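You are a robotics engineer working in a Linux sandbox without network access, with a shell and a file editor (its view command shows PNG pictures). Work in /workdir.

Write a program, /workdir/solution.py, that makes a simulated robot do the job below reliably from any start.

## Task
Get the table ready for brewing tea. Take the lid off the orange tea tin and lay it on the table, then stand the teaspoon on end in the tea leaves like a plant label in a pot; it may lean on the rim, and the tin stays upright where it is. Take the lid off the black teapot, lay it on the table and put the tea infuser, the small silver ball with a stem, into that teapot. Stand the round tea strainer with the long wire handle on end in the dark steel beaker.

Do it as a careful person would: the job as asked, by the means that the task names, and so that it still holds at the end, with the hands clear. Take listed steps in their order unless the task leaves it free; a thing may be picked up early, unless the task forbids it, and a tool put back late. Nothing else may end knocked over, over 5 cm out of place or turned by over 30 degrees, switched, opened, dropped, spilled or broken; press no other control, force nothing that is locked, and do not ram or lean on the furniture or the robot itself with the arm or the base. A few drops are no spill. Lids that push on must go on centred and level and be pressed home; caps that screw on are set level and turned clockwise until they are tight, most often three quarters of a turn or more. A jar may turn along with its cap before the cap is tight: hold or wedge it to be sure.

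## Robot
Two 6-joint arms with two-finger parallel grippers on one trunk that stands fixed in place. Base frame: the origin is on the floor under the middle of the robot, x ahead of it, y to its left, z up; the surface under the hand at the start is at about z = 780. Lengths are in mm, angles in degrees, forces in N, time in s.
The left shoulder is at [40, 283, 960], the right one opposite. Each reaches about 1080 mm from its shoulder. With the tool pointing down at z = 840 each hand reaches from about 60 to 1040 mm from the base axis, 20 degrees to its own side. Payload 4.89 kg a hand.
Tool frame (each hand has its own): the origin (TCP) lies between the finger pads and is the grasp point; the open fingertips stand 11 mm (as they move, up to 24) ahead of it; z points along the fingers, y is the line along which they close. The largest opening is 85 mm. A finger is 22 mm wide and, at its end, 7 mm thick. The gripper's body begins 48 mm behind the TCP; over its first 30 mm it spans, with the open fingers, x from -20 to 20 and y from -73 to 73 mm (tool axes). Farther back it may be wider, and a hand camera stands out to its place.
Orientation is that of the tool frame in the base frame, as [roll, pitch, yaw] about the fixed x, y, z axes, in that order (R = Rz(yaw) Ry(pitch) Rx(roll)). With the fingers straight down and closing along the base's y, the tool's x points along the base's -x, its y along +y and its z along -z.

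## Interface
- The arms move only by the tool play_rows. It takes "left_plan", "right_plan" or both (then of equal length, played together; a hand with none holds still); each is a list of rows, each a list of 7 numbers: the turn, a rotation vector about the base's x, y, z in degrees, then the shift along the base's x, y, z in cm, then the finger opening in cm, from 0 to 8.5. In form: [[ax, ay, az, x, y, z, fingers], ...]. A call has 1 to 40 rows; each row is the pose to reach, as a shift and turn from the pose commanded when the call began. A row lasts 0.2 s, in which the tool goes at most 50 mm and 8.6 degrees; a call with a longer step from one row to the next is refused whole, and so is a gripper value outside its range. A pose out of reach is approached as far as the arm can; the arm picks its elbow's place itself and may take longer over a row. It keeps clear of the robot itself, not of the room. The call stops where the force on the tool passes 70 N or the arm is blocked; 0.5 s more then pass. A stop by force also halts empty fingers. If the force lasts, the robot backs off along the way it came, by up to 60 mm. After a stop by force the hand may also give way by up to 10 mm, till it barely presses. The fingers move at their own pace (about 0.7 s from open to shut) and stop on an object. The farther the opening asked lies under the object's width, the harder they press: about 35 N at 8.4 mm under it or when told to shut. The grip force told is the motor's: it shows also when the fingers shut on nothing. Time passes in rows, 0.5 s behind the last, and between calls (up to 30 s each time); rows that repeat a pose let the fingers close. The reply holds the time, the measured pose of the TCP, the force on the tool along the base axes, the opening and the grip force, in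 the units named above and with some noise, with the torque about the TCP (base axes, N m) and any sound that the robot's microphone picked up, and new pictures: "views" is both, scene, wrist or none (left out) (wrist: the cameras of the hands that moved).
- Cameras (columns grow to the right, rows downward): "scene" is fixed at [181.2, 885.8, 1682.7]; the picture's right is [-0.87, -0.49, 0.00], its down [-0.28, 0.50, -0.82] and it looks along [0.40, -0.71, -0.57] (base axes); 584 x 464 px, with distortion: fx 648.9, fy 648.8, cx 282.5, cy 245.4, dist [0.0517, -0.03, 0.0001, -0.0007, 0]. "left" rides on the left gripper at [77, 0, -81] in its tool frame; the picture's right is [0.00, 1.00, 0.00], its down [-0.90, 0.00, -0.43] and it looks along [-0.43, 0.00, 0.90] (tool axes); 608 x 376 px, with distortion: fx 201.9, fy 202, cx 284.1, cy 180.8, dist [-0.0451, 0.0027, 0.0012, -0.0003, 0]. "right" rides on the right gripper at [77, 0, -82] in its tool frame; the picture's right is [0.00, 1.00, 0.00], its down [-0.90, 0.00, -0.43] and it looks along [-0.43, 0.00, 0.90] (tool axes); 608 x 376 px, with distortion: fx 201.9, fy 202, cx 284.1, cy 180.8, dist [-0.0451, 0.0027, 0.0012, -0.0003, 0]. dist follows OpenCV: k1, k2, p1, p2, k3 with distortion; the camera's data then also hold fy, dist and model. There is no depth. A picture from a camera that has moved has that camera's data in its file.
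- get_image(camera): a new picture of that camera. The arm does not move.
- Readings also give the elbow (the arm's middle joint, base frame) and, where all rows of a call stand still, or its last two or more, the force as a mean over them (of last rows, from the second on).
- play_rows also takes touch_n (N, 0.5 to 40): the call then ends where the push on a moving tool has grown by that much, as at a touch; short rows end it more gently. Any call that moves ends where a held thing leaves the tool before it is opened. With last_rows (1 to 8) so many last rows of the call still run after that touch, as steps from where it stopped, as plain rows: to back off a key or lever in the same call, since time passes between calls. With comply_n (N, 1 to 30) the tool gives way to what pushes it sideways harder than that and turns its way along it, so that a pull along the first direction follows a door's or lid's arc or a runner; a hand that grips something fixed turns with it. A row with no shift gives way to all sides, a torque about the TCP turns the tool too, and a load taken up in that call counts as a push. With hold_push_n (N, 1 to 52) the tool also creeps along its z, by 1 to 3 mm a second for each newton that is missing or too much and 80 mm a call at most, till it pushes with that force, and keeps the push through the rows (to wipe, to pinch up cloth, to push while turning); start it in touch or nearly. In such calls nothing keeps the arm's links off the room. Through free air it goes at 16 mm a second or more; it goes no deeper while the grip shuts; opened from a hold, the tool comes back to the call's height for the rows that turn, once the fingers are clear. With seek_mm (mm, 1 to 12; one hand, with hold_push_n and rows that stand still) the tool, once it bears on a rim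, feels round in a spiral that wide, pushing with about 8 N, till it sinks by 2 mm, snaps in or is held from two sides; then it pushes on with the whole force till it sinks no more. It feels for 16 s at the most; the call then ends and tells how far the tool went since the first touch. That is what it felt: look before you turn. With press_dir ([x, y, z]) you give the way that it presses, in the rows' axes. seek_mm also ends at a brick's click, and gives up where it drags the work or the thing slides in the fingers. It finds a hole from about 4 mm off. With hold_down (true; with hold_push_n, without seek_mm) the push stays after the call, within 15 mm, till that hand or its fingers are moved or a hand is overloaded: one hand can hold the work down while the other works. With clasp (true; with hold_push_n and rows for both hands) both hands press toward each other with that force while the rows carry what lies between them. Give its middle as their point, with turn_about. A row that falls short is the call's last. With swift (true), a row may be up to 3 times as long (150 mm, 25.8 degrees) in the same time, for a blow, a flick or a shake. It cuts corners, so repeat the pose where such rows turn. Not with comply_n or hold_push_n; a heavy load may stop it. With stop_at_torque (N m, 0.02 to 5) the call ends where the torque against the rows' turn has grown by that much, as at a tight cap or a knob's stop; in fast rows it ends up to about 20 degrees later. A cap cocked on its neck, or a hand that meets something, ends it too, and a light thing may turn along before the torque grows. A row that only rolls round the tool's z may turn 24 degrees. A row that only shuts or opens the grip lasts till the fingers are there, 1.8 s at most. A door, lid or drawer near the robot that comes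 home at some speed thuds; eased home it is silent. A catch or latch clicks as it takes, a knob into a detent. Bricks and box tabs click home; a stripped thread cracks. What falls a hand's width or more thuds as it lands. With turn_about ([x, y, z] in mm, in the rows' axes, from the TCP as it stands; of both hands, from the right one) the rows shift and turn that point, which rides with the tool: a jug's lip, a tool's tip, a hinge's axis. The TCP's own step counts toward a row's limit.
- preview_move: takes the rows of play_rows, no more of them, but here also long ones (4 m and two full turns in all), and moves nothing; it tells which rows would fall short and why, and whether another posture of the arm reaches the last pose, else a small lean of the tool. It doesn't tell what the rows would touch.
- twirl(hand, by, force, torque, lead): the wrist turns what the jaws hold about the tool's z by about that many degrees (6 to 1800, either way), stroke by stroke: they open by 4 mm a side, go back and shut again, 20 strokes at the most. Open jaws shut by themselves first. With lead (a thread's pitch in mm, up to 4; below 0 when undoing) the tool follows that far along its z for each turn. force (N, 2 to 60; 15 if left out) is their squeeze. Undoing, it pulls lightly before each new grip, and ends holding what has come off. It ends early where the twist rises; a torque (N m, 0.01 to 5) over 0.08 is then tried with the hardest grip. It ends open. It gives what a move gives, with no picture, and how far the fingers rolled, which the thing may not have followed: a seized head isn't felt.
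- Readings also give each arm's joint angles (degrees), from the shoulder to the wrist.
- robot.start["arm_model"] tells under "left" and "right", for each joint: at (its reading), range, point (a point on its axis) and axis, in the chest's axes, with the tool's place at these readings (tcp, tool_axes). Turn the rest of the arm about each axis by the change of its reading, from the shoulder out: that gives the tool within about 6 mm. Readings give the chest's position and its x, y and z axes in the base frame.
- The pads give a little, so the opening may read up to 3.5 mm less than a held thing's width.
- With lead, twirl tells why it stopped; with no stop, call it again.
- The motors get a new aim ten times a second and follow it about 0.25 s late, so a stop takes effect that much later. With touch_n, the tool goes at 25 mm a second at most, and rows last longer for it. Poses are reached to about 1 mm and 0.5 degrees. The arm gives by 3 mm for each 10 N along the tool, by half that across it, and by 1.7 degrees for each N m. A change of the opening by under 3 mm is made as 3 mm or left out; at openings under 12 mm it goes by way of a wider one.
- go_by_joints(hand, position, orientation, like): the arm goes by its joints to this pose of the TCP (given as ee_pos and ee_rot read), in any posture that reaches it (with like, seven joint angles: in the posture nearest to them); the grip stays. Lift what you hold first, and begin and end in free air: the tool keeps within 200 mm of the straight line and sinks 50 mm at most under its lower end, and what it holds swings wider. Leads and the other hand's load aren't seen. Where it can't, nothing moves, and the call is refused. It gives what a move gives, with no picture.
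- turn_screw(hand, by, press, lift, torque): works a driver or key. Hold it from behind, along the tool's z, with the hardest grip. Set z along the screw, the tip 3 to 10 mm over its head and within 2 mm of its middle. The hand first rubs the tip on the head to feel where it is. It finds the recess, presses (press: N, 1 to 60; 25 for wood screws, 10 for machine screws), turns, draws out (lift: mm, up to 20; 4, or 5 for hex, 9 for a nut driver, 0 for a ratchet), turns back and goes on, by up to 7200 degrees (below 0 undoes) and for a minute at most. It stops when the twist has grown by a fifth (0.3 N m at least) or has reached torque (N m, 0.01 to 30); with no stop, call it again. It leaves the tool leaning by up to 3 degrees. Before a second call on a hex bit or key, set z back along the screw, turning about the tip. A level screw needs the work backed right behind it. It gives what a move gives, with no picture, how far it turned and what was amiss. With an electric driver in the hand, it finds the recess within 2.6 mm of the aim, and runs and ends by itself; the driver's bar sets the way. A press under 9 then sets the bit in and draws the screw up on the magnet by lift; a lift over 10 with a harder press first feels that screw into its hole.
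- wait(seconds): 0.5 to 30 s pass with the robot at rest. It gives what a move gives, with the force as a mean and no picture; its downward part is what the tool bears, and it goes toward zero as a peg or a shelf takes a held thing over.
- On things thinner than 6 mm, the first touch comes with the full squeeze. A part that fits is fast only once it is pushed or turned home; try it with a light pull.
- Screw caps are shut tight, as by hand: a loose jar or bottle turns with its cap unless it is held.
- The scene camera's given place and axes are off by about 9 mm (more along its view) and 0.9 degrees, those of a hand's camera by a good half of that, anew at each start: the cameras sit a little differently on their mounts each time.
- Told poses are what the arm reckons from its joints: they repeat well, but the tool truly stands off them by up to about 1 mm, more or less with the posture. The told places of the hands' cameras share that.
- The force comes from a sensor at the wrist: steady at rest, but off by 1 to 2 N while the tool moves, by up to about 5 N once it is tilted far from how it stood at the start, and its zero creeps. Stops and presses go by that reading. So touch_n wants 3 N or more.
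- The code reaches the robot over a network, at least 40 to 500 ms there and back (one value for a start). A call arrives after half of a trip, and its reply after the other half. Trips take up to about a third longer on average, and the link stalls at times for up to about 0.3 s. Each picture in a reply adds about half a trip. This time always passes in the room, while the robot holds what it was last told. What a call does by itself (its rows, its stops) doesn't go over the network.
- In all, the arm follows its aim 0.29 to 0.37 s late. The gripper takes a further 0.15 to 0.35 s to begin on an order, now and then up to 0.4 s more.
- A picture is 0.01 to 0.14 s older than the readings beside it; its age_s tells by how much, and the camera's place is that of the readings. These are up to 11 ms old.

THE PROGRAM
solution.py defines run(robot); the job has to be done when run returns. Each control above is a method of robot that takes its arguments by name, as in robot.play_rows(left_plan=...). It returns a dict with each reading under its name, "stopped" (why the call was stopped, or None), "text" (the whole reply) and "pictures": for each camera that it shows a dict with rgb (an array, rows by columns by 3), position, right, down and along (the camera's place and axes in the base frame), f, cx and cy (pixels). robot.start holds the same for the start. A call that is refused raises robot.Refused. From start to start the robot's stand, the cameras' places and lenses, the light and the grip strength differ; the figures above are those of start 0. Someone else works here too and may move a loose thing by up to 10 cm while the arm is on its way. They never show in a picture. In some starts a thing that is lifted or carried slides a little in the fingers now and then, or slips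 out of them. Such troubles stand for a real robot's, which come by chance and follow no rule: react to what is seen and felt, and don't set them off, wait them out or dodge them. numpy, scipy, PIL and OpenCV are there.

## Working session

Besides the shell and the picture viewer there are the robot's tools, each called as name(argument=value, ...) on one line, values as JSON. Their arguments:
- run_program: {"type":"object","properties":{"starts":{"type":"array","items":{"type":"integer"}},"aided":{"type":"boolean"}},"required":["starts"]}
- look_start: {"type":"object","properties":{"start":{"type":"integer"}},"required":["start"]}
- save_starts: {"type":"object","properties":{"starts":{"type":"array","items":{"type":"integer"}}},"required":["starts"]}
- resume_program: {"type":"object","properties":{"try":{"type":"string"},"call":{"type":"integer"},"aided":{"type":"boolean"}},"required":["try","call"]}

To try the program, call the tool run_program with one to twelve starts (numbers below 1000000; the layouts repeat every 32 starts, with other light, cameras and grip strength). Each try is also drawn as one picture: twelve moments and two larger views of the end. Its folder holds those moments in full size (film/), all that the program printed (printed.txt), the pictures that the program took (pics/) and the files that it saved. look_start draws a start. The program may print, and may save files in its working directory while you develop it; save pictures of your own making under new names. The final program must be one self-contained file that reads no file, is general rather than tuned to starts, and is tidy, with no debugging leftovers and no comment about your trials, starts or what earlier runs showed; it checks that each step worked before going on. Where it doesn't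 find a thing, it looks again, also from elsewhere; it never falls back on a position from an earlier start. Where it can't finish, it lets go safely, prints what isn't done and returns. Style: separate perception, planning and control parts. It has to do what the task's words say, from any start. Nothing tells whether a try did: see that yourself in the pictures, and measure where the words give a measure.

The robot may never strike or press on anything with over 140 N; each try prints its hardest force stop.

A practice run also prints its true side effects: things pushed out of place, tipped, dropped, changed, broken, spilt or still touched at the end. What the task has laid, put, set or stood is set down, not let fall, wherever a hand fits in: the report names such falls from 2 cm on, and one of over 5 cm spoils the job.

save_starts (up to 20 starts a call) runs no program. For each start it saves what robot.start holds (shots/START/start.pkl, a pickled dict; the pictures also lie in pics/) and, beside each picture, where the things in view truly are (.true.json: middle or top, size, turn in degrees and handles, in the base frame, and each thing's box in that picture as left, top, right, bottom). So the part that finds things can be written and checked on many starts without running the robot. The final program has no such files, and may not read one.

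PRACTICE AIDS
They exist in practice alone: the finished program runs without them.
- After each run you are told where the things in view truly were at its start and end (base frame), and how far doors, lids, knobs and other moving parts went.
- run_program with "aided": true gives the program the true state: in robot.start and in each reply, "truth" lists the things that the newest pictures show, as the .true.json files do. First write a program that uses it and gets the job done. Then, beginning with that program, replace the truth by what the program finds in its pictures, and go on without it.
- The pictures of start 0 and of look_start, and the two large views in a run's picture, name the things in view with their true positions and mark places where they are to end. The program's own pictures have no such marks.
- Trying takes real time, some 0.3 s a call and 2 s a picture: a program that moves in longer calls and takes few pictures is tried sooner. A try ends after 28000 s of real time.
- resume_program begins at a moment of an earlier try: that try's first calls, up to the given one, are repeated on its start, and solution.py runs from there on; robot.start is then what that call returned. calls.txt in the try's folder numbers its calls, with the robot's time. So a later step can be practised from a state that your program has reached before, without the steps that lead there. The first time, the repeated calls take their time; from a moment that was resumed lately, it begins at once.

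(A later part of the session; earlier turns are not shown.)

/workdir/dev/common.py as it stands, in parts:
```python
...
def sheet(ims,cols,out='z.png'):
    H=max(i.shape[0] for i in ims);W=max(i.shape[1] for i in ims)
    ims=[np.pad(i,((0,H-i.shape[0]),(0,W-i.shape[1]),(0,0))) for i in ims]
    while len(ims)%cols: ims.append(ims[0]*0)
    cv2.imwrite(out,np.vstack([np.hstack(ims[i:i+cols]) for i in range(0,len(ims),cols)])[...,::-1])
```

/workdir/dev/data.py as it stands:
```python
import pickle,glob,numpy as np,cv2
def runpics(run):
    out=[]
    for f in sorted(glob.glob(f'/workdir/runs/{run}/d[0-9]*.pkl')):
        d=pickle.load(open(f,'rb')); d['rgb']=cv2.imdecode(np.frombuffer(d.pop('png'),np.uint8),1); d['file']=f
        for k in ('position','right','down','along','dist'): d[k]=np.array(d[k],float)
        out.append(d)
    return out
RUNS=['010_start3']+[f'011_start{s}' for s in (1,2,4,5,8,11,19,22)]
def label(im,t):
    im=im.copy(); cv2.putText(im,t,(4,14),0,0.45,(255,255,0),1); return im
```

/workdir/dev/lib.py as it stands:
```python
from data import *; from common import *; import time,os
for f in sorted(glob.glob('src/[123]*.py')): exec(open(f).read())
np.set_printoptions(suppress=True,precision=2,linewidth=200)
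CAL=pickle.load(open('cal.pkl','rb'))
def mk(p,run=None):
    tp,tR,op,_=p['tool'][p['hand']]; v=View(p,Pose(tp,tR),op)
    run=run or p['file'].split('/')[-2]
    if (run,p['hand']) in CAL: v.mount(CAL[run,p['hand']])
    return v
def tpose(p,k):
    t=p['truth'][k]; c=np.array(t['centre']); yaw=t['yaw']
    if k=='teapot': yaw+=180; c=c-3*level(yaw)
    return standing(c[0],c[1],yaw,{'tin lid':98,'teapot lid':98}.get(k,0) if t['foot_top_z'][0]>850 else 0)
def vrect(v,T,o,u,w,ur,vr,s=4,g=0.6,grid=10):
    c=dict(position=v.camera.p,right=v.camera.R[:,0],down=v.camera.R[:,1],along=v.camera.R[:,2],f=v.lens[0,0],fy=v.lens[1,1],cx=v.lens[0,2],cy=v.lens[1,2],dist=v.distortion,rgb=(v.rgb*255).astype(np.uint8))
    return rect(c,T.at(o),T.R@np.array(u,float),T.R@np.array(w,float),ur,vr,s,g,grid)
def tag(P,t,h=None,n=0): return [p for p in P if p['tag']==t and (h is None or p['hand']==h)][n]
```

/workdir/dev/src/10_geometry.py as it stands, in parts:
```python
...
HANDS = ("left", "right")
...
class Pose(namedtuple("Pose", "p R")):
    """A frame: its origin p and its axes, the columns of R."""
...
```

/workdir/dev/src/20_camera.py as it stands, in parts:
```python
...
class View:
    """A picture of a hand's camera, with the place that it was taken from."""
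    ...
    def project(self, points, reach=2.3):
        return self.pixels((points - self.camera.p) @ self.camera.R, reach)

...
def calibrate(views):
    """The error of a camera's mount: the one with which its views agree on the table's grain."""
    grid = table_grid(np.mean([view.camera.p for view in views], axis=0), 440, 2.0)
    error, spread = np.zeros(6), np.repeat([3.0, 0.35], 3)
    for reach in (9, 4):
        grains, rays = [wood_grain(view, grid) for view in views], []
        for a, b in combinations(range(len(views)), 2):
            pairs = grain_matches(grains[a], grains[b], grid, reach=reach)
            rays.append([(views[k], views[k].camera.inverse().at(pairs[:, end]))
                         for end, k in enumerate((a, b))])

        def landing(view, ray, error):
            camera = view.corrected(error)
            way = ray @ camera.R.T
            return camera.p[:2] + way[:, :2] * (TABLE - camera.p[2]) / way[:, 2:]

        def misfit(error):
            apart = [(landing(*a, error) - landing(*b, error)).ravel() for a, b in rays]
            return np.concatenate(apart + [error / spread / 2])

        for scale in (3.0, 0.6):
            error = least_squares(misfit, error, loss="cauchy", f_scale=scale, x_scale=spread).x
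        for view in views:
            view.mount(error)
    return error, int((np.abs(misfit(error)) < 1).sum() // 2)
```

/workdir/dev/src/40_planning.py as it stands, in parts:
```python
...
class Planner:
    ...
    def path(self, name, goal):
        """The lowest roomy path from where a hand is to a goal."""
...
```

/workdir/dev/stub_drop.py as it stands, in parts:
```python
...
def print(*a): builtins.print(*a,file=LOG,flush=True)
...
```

run_program(starts=[6,7,9,10,12,13,14,15,16,17], aided=true)

```text
start 6: the program ran to its end; ended at 194 s after 117 calls; force stops 0; side effects: guest teapot lid was dropped, not set down; teapot lid was let fall 15 cm into its place; picture: runs/012_start6/film.png
truly, at the start (base frame, mm): tea strainer middle [630.0, 20.0, 804.0], turned 0.0 degrees; beaker top [800.0, 300.0, 784.0], turned -90.0 degrees; tea tin middle [880.0, 150.0, 836.0], turned -90.0 degrees; teaspoon middle [710.0, 180.0, 787.0], turned 90.0 degrees; tea tin top [880.0, 150.0, 784.0], turned -90.0 degrees; teapot lid middle [830.0, -150.0, 896.0], turned -90.0 degrees; slab table guest end top [920.0, 0.0, 780.0], turned -90.0 degrees; tea infuser middle [650.0, -150.0, 835.0], turned -90.0 degrees; steel beaker middle [800.0, 300.0, 833.0], turned -90.0 degrees
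truly, at the end (base frame, mm): tea strainer middle [626.0, 24.0, 804.0], turned -1.0 degrees; beaker top [800.0, 300.0, 784.0], turned -90.0 degrees; tea tin middle [880.0, 150.0, 836.0], turned -90.0 degrees; teaspoon middle [746.0, 59.0, 787.0], turned 85.0 degrees; tea tin top [880.0, 150.0, 784.0], turned -90.0 degrees; teapot lid middle [710.0, -269.0, 798.0], turned -90.0 degrees; slab table guest end top [920.0, 0.0, 780.0], turned -90.0 degrees; tea infuser middle [850.0, -156.0, 842.0], turned -88.0 degrees; guest teapot top [830.0, -150.0, 787.0], turned -90.0 degrees; dark teapot middle [830.0, -147.0, 833.0], turned -90.0 degrees; steel beaker middle [800.0, 300.0, 833.0], turned -90.0 degrees; lid middle [930.0, 324.0, 789.0], turned 175.0 degrees

start 7: the program ran to its end; ended at 170 s after 99 calls; force stops 0; side effects: guest teapot lid was dropped, not set down; teapot lid was let fall 11 cm into its place; picture: runs/012_start7/film.png
truly, at the start (base frame, mm): tea strainer middle [530.0, 20.0, 804.0], turned 0.0 degrees; beaker top [700.0, 300.0, 784.0], turned -90.0 degrees; tea tin middle [780.0, 150.0, 836.0], turned -90.0 degrees; teaspoon middle [610.0, 180.0, 787.0], turned 90.0 degrees; teapot lid middle [730.0, -150.0, 896.0], turned -90.0 degrees; slab table guest end top [820.0, 0.0, 780.0], turned -90.0 degrees; tea infuser middle [550.0, -150.0, 835.0], turned -90.0 degrees; steel beaker middle [700.0, 300.0, 833.0], turned -90.0 degrees; lid middle [780.0, 150.0, 887.0], turned -90.0 degrees; dark teapot middle [730.0, -147.0, 833.0], turned -90.0 degrees
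truly, at the end (base frame, mm): tea strainer middle [530.0, 20.0, 804.0], turned 0.0 degrees; beaker top [700.0, 300.0, 784.0], turned -90.0 degrees; tea tin middle [780.0, 149.0, 836.0], turned -90.0 degrees; teaspoon middle [723.0, 39.0, 787.0], turned 51.0 degrees; tea tin top [780.0, 149.0, 784.0], turned -90.0 degrees; teapot lid middle [873.0, -250.0, 798.0], turned -90.0 degrees; slab table guest end top [820.0, 0.0, 780.0], turned -90.0 degrees; tea infuser middle [618.0, -48.0, 802.0], turned -149.0 degrees; dark teapot middle [730.0, -147.0, 833.0], turned -90.0 degrees; steel beaker middle [700.0, 300.0, 833.0], turned -90.0 degrees; lid middle [921.0, 146.0, 789.0], turned -90.0 degrees

start 9: the program ran to its end; ended at 206 s after 117 calls; force stops 0; side effects: strainer was dropped, not set down; teapot lid was let fall 4 cm into its place; picture: runs/012_start9/film.png
truly, at the start (base frame, mm): tea strainer middle [630.0, 20.0, 804.0], turned 0.0 degrees; beaker top [800.0, 300.0, 784.0], turned -90.0 degrees; tea tin middle [880.0, 150.0, 836.0], turned -90.0 degrees; teaspoon middle [710.0, 180.0, 787.0], turned 90.0 degrees; teapot lid middle [830.0, -150.0, 896.0], turned -90.0 degrees; slab table guest end top [920.0, 0.0, 780.0], turned -90.0 degrees; tea infuser middle [650.0, -150.0, 835.0], turned -90.0 degrees; steel beaker middle [800.0, 300.0, 833.0], turned -90.0 degrees; lid middle [880.0, 150.0, 887.0], turned -90.0 degrees
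truly, at the end (base frame, mm): tea strainer middle [608.0, 44.0, 804.0], turned 3.0 degrees; beaker top [800.0, 300.0, 784.0], turned -90.0 degrees; tea tin middle [880.0, 150.0, 836.0], turned -90.0 degrees; teaspoon middle [886.0, 139.0, 852.0], turned 145.0 degrees; tea tin top [880.0, 150.0, 784.0], turned -90.0 degrees; teapot lid middle [830.0, -147.0, 896.0], turned -90.0 degrees; slab table guest end top [920.0, 0.0, 780.0], turned -90.0 degrees; tea infuser middle [658.0, -224.0, 802.0], turned -157.0 degrees; guest teapot top [830.0, -150.0, 787.0], turned -90.0 degrees; dark teapot middle [830.0, -147.0, 833.0], turned -90.0 degrees; steel beaker middle [800.0, 300.0, 833.0], turned -90.0 degrees; lid middle [932.0, 354.0, 789.0], turned -135.0 degrees

start 10: the program ran to its end; ended at 226 s after 115 calls; force stops 0; side effects: strainer was dropped, not set down; teapot lid was let fall 3 cm into its place; picture: runs/012_start10/film.png
truly, at the start (base frame, mm): tea strainer middle [530.0, 20.0, 804.0], turned 0.0 degrees; beaker top [700.0, 300.0, 784.0], turned -90.0 degrees; tea tin middle [780.0, 150.0, 836.0], turned -90.0 degrees; teaspoon middle [610.0, 180.0, 787.0], turned 90.0 degrees; teapot lid middle [730.0, -150.0, 896.0], turned -90.0 degrees; slab table guest end top [820.0, 0.0, 780.0], turned -90.0 degrees; tea infuser middle [550.0, -150.0, 835.0], turned -90.0 degrees; steel beaker middle [700.0, 300.0, 833.0], turned -90.0 degrees; lid middle [780.0, 150.0, 887.0], turned -90.0 degrees; dark teapot middle [730.0, -147.0, 833.0], turned -90.0 degrees
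truly, at the end (base frame, mm): tea strainer middle [639.0, 151.0, 804.0], turned 16.0 degrees; beaker top [700.0, 300.0, 784.0], turned -90.0 degrees; tea tin middle [780.0, 150.0, 836.0], turned -90.0 degrees; teaspoon middle [794.0, 136.0, 850.0], turned 137.0 degrees; tea tin top [780.0, 150.0, 784.0], turned -90.0 degrees; teapot lid middle [870.0, -250.0, 798.0], turned -90.0 degrees; slab table guest end top [820.0, 0.0, 780.0], turned -90.0 degrees; tea infuser middle [635.0, -124.0, 802.0], turned -69.0 degrees; steel beaker middle [700.0, 300.0, 833.0], turned -90.0 degrees; lid middle [880.0, 143.0, 789.0], turned -90.0 degrees; dark teapot middle [730.0, -147.0, 833.0], turned -90.0 degrees

start 12: the program ran to its end; ended at 200 s after 116 calls; force stops 0; side effects: guest teapot lid was dropped, not set down; teapot lid was let fall 11 cm into its place; picture: runs/012_start12/film.png
truly, at the start (base frame, mm): tea strainer middle [630.0, 20.0, 804.0], turned 0.0 degrees; beaker top [800.0, 300.0, 784.0], turned -90.0 degrees; tea tin middle [880.0, 150.0, 836.0], turned -90.0 degrees; teaspoon middle [710.0, 180.0, 787.0], turned 90.0 degrees; tea tin top [880.0, 150.0, 784.0], turned -90.0 degrees; teapot lid middle [830.0, -150.0, 896.0], turned -90.0 degrees; tea infuser middle [650.0, -150.0, 835.0], turned -90.0 degrees; steel beaker middle [800.0, 300.0, 833.0], turned -90.0 degrees; lid middle [880.0, 150.0, 887.0], turned -90.0 degrees
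truly, at the end (base frame, mm): tea strainer middle [861.0, 280.0, 855.0], turned 6.0 degrees; beaker top [800.0, 300.0, 784.0], turned -90.0 degrees; tea tin middle [880.0, 149.0, 836.0], turned -90.0 degrees; teaspoon middle [874.0, 146.0, 854.0], turned 41.0 degrees; tea tin top [880.0, 149.0, 784.0], turned -90.0 degrees; teapot lid middle [713.0, -271.0, 798.0], turned -90.0 degrees; tea infuser middle [653.0, -149.0, 835.0], turned -90.0 degrees; steel beaker middle [800.0, 300.0, 833.0], turned -90.0 degrees; lid middle [881.0, 272.0, 789.0], turned 64.0 degrees

start 13: the program ran to its end; ended at 191 s after 116 calls; force stops 0; side effects: teapot lid was let fall 5 cm into its place; picture: runs/012_start13/film.png
truly, at the start (base frame, mm): tea strainer middle [530.0, 20.0, 804.0], turned 0.0 degrees; beaker top [700.0, 300.0, 784.0], turned -90.0 degrees; tea tin middle [780.0, 150.0, 836.0], turned -90.0 degrees; teaspoon middle [610.0, 180.0, 787.0], turned 90.0 degrees; teapot lid middle [730.0, -150.0, 896.0], turned -90.0 degrees; slab table guest end top [820.0, 0.0, 780.0], turned -90.0 degrees; tea infuser middle [550.0, -150.0, 835.0], turned -90.0 degrees; dark teapot middle [730.0, -147.0, 833.0], turned -90.0 degrees; lid middle [780.0, 150.0, 887.0], turned -90.0 degrees; steel beaker middle [700.0, 300.0, 833.0], turned -90.0 degrees
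truly, at the end (base frame, mm): tea strainer middle [603.0, 228.0, 783.0], turned -14.0 degrees; beaker top [700.0, 301.0, 784.0], turned -91.0 degrees; tea tin middle [780.0, 150.0, 836.0], turned -90.0 degrees; teaspoon middle [623.0, 70.0, 787.0], turned 86.0 degrees; tea tin top [780.0, 150.0, 784.0], turned -90.0 degrees; teapot lid middle [763.0, -165.0, 902.0], turned -90.0 degrees; slab table guest end top [820.0, 0.0, 780.0], turned -90.0 degrees; tea infuser middle [642.0, -143.0, 835.0], turned -109.0 degrees; steel beaker middle [700.0, 301.0, 833.0], turned -91.0 degrees; lid middle [924.0, 147.0, 789.0], turned -88.0 degrees; dark teapot middle [730.0, -147.0, 833.0], turned -90.0 degrees

start 14: the program ran to its end; ended at 163 s after 99 calls; force stops 0; side effects: guest teapot lid was dropped, not set down; teaspoon was dropped, not set down; teapot lid was let fall 15 cm into its place; picture: runs/012_start14/film.png
truly, at the start (base frame, mm): tea strainer middle [580.0, 20.0, 804.0], turned 0.0 degrees; beaker top [750.0, 300.0, 784.0], turned -90.0 degrees; tea tin middle [830.0, 150.0, 836.0], turned -90.0 degrees; teaspoon middle [660.0, 180.0, 787.0], turned 90.0 degrees; teapot lid middle [780.0, -150.0, 896.0], turned -90.0 degrees; slab table guest end top [870.0, 0.0, 780.0], turned -90.0 degrees; tea infuser middle [600.0, -150.0, 835.0], turned -90.0 degrees; steel beaker middle [750.0, 300.0, 833.0], turned -90.0 degrees; lid middle [830.0, 150.0, 887.0], turned -90.0 degrees
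truly, at the end (base frame, mm): tea strainer middle [581.0, 14.0, 804.0], turned 9.0 degrees; beaker top [750.0, 300.0, 784.0], turned -90.0 degrees; tea tin middle [830.0, 150.0, 836.0], turned -90.0 degrees; teaspoon middle [822.0, 46.0, 787.0], turned 132.0 degrees; tea tin top [830.0, 150.0, 784.0], turned -90.0 degrees; slab table guest end top [870.0, 0.0, 780.0], turned -90.0 degrees; tea infuser middle [647.0, -29.0, 814.0], turned 11.0 degrees; dark teapot middle [780.0, -147.0, 833.0], turned -90.0 degrees; steel beaker middle [750.0, 300.0, 833.0], turned -90.0 degrees; lid middle [859.0, 291.0, 789.0], turned 0.0 degrees

start 15: the program ran to its end; ended at 194 s after 116 calls; force stops 0; side effects: guest teapot lid was dropped, not set down; teaspoon was dropped, not set down; strainer was dropped, not set down; teapot lid was let fall 14 cm into its place; picture: runs/012_start15/film.png
truly, at the start (base frame, mm): tea strainer middle [530.0, 20.0, 804.0], turned 0.0 degrees; beaker top [700.0, 300.0, 784.0], turned -90.0 degrees; tea tin middle [780.0, 150.0, 836.0], turned -90.0 degrees; teaspoon middle [610.0, 180.0, 787.0], turned 90.0 degrees; teapot lid middle [730.0, -150.0, 896.0], turned -90.0 degrees; slab table guest end top [820.0, 0.0, 780.0], turned -90.0 degrees; tea infuser middle [550.0, -150.0, 835.0], turned -90.0 degrees; dark teapot middle [730.0, -147.0, 833.0], turned -90.0 degrees; lid middle [780.0, 150.0, 887.0], turned -90.0 degrees; steel beaker middle [700.0, 300.0, 833.0], turned -90.0 degrees
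truly, at the end (base frame, mm): tea strainer middle [636.0, -147.0, 808.0], turned 73.0 degrees; beaker top [700.0, 300.0, 784.0], turned -90.0 degrees; tea tin middle [781.0, 150.0, 836.0], turned -90.0 degrees; teaspoon middle [595.0, 109.0, 787.0], turned 48.0 degrees; tea tin top [781.0, 150.0, 784.0], turned -90.0 degrees; teapot lid middle [812.0, -190.0, 820.0], turned -108.0 degrees; slab table guest end top [820.0, 0.0, 780.0], turned -90.0 degrees; tea infuser middle [596.0, -197.0, 797.0], turned 178.0 degrees; dark teapot middle [730.0, -147.0, 833.0], turned -90.0 degrees; steel beaker middle [700.0, 300.0, 833.0], turned -90.0 degrees

start 16: the program ran to its end; ended at 238 s after 116 calls; force stops 0; side effects: guest teapot lid was dropped, not set down; teapot lid was let fall 5 cm into its place; picture: runs/012_start16/film.png
truly, at the start (base frame, mm): tea strainer middle [580.0, 20.0, 804.0], turned 0.0 degrees; beaker top [750.0, 300.0, 784.0], turned -90.0 degrees; tea tin middle [830.0, 150.0, 836.0], turned -90.0 degrees; teaspoon middle [660.0, 180.0, 787.0], turned 90.0 degrees; tea tin top [830.0, 150.0, 784.0], turned -90.0 degrees; teapot lid middle [780.0, -150.0, 896.0], turned -90.0 degrees; slab table guest end top [870.0, 0.0, 780.0], turned -90.0 degrees; tea infuser middle [600.0, -150.0, 835.0], turned -90.0 degrees; steel beaker middle [750.0, 300.0, 833.0], turned -90.0 degrees; lid middle [830.0, 150.0, 887.0], turned -90.0 degrees
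truly, at the end (base frame, mm): tea strainer middle [586.0, 17.0, 804.0], turned 0.0 degrees; beaker top [750.0, 300.0, 784.0], turned -90.0 degrees; tea tin middle [830.0, 150.0, 836.0], turned -90.0 degrees; teaspoon middle [683.0, 79.0, 787.0], turned 95.0 degrees; tea tin top [830.0, 150.0, 784.0], turned -90.0 degrees; teapot lid middle [780.0, -149.0, 896.0], turned -90.0 degrees; slab table guest end top [870.0, 0.0, 780.0], turned -90.0 degrees; tea infuser middle [604.0, -57.0, 802.0], turned 55.0 degrees; guest teapot top [780.0, -150.0, 787.0], turned -90.0 degrees; dark teapot middle [780.0, -147.0, 833.0], turned -90.0 degrees; steel beaker middle [750.0, 300.0, 833.0], turned -90.0 degrees; lid middle [834.0, 270.0, 789.0], turned 87.0 degrees

start 17: the program ran to its end; ended at 190 s after 116 calls; force stops 0; side effects: guest teapot lid was dropped, not set down; strainer was dropped, not set down; teapot lid was let fall 13 cm into its place; picture: runs/012_start17/film.png
truly, at the start (base frame, mm): tea strainer middle [530.0, 20.0, 804.0], turned 0.0 degrees; beaker top [700.0, 300.0, 784.0], turned -90.0 degrees; tea tin middle [780.0, 150.0, 836.0], turned -90.0 degrees; teaspoon middle [610.0, 180.0, 787.0], turned 90.0 degrees; teapot lid middle [730.0, -150.0, 896.0], turned -90.0 degrees; slab table guest end top [820.0, 0.0, 780.0], turned -90.0 degrees; tea infuser middle [550.0, -150.0, 835.0], turned -90.0 degrees; lid middle [780.0, 150.0, 887.0], turned -90.0 degrees; steel beaker middle [700.0, 300.0, 833.0], turned -90.0 degrees; dark teapot middle [730.0, -147.0, 833.0], turned -90.0 degrees
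truly, at the end (base frame, mm): tea strainer middle [589.0, 87.0, 804.0], turned -6.0 degrees; beaker top [700.0, 300.0, 784.0], turned -90.0 degrees; tea tin middle [780.0, 150.0, 836.0], turned -90.0 degrees; teaspoon middle [792.0, 136.0, 852.0], turned 143.0 degrees; tea tin top [780.0, 150.0, 784.0], turned -90.0 degrees; teapot lid middle [869.0, -250.0, 798.0], turned -90.0 degrees; slab table guest end top [820.0, 0.0, 780.0], turned -90.0 degrees; guest teapot top [730.0, -150.0, 787.0], turned -90.0 degrees; steel beaker middle [700.0, 300.0, 833.0], turned -90.0 degrees; dark teapot middle [730.0, -147.0, 833.0], turned -90.0 degrees; lid middle [944.0, 146.0, 789.0], turned -99.0 degrees
```

```bash
cd /workdir; python3 - <<'E'
import glob,re,ast
for f in sorted(glob.glob('runs/012_*/log.txt')):
    L=open(f).read().split('\n'); print('==',f.split('/')[1])
    for i,l in enumerate(L):
        if l.startswith(('NATURAL','TROUBLE')) or 'MOVED' in l: print('  ',l[:130])
        if l.startswith('DROP'):
            ts=[ast.literal_eval(x.strip()) for x in L[i+1:i+4] if x.startswith('    {')][:2]
            t=ts[-1] if ts else {}
            print('  ',l[5:60].split('[')[0],l.split('[')[1][:-2],'->',t.get('centre'),'yaw',t.get('yaw'),'tilt',t.get('tilt'),t.get('foot_top_z'),t.get('handles',''))
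E
```

```text
== 012_start10
   tin lid 3 7  880. 146. 924. -> [880.0, 143.0, 789.0] yaw -90.0 tilt 0 [780.0, 798.0] 
   spoon 21 25   768.  146. 1059. -> [794.0, 136.0, 851.0] yaw 137.0 tilt 72 [781.0, 921.0] [[799.0, 132.0, 869.0]]
   teapot lid 9 9   870. -249.  862. -> [870.0, -250.0, 798.0] yaw -90.0 tilt 0 [780.0, 816.0] [[870.0, -250.0, 812.0]]
   NATURAL the right hand stopped on its way: stopped in row 5 (right hand): the held thing left the tool; the commanded pose is now 
   infuser 9 9   589. -147. 1036. -> [635.0, -124.0, 802.0] yaw -69.0 tilt 88 [773.0, 830.0] 
   strainer 11 18   700.  134. 1048. -> [639.0, 151.0, 804.0] yaw 16.0 tilt 3 [778.0, 829.0] [[600.0, 140.0, 794.0]]
== 012_start12
   tin lid 16 50  907. 228. 929. -> [869.0, 270.0, 789.0] yaw 72.0 tilt 180 [780.0, 798.0] 
   spoon 18 25   855.  135. 1039. -> [873.0, 146.0, 855.0] yaw 40.0 tilt 61 [789.0, 920.0] [[865.0, 139.0, 871.0]]
   teapot lid 7 9   714. -270.  940. -> [713.0, -271.0, 798.0] yaw -90.0 tilt 0 [780.0, 816.0] [[713.0, -271.0, 812.0]]
   infuser 1 9   652. -150.  974. -> [653.0, -149.0, 835.0] yaw -90.0 tilt 0 [780.0, 890.0] 
   strainer 17 19   802.  279. 1070. -> [861.0, 280.0, 855.0] yaw 6.0 tilt 64 [758.0, 952.0] [[834.0, 280.0, 887.0]]
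== 012_start13
   tin lid 6 7  922. 150. 865. -> [924.0, 147.0, 789.0] yaw -88.0 tilt 0 [780.0, 798.0] 
   spoon 7 25   623.  133. 1067. -> [623.0, 70.0, 787.0] yaw 86.0 tilt 13 [777.0, 798.0] [[622.0, 51.0, 787.0]]
   teapot lid 2 9   762. -165.  982. -> [763.0, -165.0, 902.0] yaw -90.0 tilt 0 [884.0, 920.0] [[763.0, -165.0, 917.0]]
   infuser 5 8   625. -145. 1037. -> [642.0, -143.0, 835.0] yaw -109.0 tilt 0 [780.0, 890.0] 
   strainer 13 18   718.  192. 1052. -> [603.0, 228.0, 783.0] yaw -14.0 tilt 166 [738.0, 827.0] [[563.0, 238.0, 783.0]]
== 012_start14
   tin lid 3 51  836. 164. 940. -> [859.0, 291.0, 789.0] yaw 0.0 tilt 180 [780.0, 798.0] 
   spoon 14 25   767.  127. 1025. -> [822.0, 46.0, 787.0] yaw 132.0 tilt 0 [780.0, 794.0] [[835.0, 32.0, 787.0]]
   teapot lid 6 10   906. -230.  983. -> [905.0, -230.0, 798.0] yaw -90.0 tilt 0 [780.0, 816.0] [[905.0, -230.0, 812.0]]
   infuser 6 8   715. -146. 1037. -> [647.0, -29.0, 814.0] yaw 11.0 tilt 73 [771.0, 857.0] 
   TROUBLE stand_strainer there is no room to take the strainer
== 012_start15
   tin lid 1 7  818. 147. 939. -> [990.0, 245.0, 789.0] yaw 65.0 tilt 0 [780.0, 798.0] 
   spoon 5 25   616.  132. 1042. -> [595.0, 109.0, 787.0] yaw 48.0 tilt 13 [777.0, 798.0] [[582.0, 95.0, 787.0]]
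   teapot lid 3 9   792. -184.  983. -> [812.0, -190.0, 820.0] yaw -108.0 tilt 68 [766.0, 875.0] [[823.0, -196.0, 826.0]]
   infuser 2 9   552. -149. 1002. -> [596.0, -194.0, 802.0] yaw -122.0 tilt 88 [775.0, 828.0] 
   strainer 6 18   582.   21. 1080. -> [636.0, -147.0, 808.0] yaw 73.0 tilt 6 [775.0, 840.0] [[625.0, -187.0, 802.0]]
== 012_start16
   tin lid 5 51  840. 173. 938. -> [834.0, 270.0, 789.0] yaw 87.0 tilt 180 [780.0, 798.0] 
   spoon 7 25   673.  133. 1068. -> [683.0, 79.0, 787.0] yaw 95.0 tilt 18 [776.0, 799.0] [[684.0, 59.0, 787.0]]
   teapot lid 1 10   781. -150.  980. -> [780.0, -149.0, 896.0] yaw -90.0 tilt 0 [878.0, 914.0] [[780.0, -149.0, 910.0]]
   infuser 6 9   714. -146. 1037. -> [604.0, -57.0, 802.0] yaw 55.0 tilt 88 [775.0, 829.0] 
   strainer 2 18  643.  16. 939. -> [586.0, 17.0, 804.0] yaw 0.0 tilt 3 [778.0, 829.0] [[546.0, 17.0, 794.0]]
== 012_start17
   tin lid 2 7  851. 147. 932. -> [944.0, 146.0, 789.0] yaw -99.0 tilt 180 [780.0, 798.0] 
   spoon 20 25   764.  141. 1050. -> [792.0, 135.0, 852.0] yaw 143.0 tilt 69 [784.0, 921.0] [[798.0, 131.0, 870.0]]
   teapot lid 6 9   870. -250.  980. -> [869.0, -250.0, 798.0] yaw -90.0 tilt 0 [780.0, 816.0] [[869.0, -250.0, 812.0]]
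   infuser 8 8   731. -150. 1030. -> [731.0, -150.0, 842.0] yaw -90.0 tilt 0 [787.0, 897.0] 
   strainer 9 18   663.   82. 1054. -> [589.0, 87.0, 804.0] yaw -6.0 tilt 3 [778.0, 829.0] [[549.0, 92.0, 794.0]]
== 012_start6
   tin lid 36 51  930. 324. 910. -> [930.0, 324.0, 789.0] yaw 175.0 tilt 0 [780.0, 798.0] 
   spoon 8 25   738.  131. 1057. -> [746.0, 59.0, 787.0] yaw 85.0 tilt 0 [780.0, 794.0] [[745.0, 39.0, 787.0]]
   teapot lid 6 9   710. -269.  980. -> [710.0, -269.0, 798.0] yaw -90.0 tilt 0 [780.0, 816.0] [[710.0, -269.0, 812.0]]
   infuser 8 10   806. -147. 1034. -> [850.0, -156.0, 842.0] yaw -88.0 tilt 0 [787.0, 897.0] 
   strainer 1 19  681.  22. 904. -> [626.0, 24.0, 804.0] yaw -1.0 tilt 3 [778.0, 829.0] [[586.0, 24.0, 794.0]]
== 012_start7
   tin lid 8 8  921. 150. 831. -> [921.0, 146.0, 789.0] yaw -90.0 tilt 0 [780.0, 798.0] 
   spoon 16 25   738.  128. 1025. -> [723.0, 39.0, 787.0] yaw 51.0 tilt 18 [776.0, 799.0] [[711.0, 24.0, 787.0]]
   teapot lid 7 9   873. -249.  940. -> [873.0, -250.0, 798.0] yaw -90.0 tilt 0 [780.0, 816.0] [[873.0, -250.0, 812.0]]
   infuser 5 9   625. -146. 1037. -> [618.0, -48.0, 802.0] yaw -149.0 tilt 88 [778.0, 826.0] 
   TROUBLE stand_strainer there is no room to take the strainer
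== 012_start9
   tin lid 43 51  937. 360. 906. -> [932.0, 354.0, 789.0] yaw -135.0 tilt 0 [780.0, 798.0] 
   spoon 18 25   856.  135. 1039. -> [886.0, 139.0, 853.0] yaw 144.0 tilt 62 [788.0, 918.0] [[894.0, 133.0, 870.0]]
   teapot lid 1 9   830. -148.  980. -> [830.0, -147.0, 896.0] yaw -90.0 tilt 0 [878.0, 914.0] [[830.0, -147.0, 910.0]]
   infuser 3 10   650. -149. 1030. -> [658.0, -224.0, 802.0] yaw -157.0 tilt 88 [777.0, 826.0] 
   strainer 7 19   680.   56. 1069. -> [608.0, 44.0, 804.0] yaw 3.0 tilt 3 [778.0, 829.0] [[568.0, 42.0, 794.0]]
```

```bash
cd /workdir/dev; cat > mkcal.py <<'E'
from lib import *
import sys
for r in sorted(os.path.basename(x) for x in glob.glob('/workdir/runs/'+sys.argv[1]+'*')):
    P=runpics(r)
    for h in HANDS:
        V=[View(p,Pose(*p['tool'][h][:2]),p['tool'][h][2]) for p in P if p['hand']==h and p['tag'].startswith(('survey','start'))]
        CAL[r,h],n=calibrate(V); print(r,h,CAL[r,h],n)
pickle.dump(CAL,open('cal.pkl','wb'))
E
sed -i 's/error, spread = np.zeros(6), np.repeat(\[3.0, 0.35\], 3)/error, spread = np.zeros(6), np.array([3, 3, 6, 0.35, 0.35, 0.35])/' src/20_camera.py
python3 mkcal.py 012 | awk '{printf "%s ", $NF}'; python3 - <<'E'
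from lib import *
ims=[]
for s,k in ((10,'infuser'),(15,'infuser'),(16,'infuser'),(7,'infuser'),(9,'infuser'),(14,'infuser'),(13,'spoon'),(16,'spoon'),(7,'spoon'),(13,'strainer'),(12,'strainer'),(15,'strainer'),(12,'tin lid'),(14,'tin lid'),(13,'teapot lid'),(15,'teapot lid'),(10,'spoon'),(9,'spoon'),(6,'infuser'),(17,'infuser')):
    P=runpics(f'012_start{s}'); p=tag(P,'near fallen '+k); v=mk(p); c=np.array(p['truth'][k]['centre'])
    u,w=[int(x) for x in v.project(c)]; u=np.clip(u,120,488); w=np.clip(w,100,276)
    ims.append(label(cv2.resize(gam(p['rgb'],.65)[w-100:w+100,u-120:u+120],None,fx=1.5,fy=1.5,interpolation=cv2.INTER_CUBIC),f"{s} {k} {p['truth'][k]['tilt']}"))
sheet(ims,5)
E
```

```text
607 688 681 597 660 599 829 520 687 558 766 731 745 697 800 793 637 722 765 723 
```

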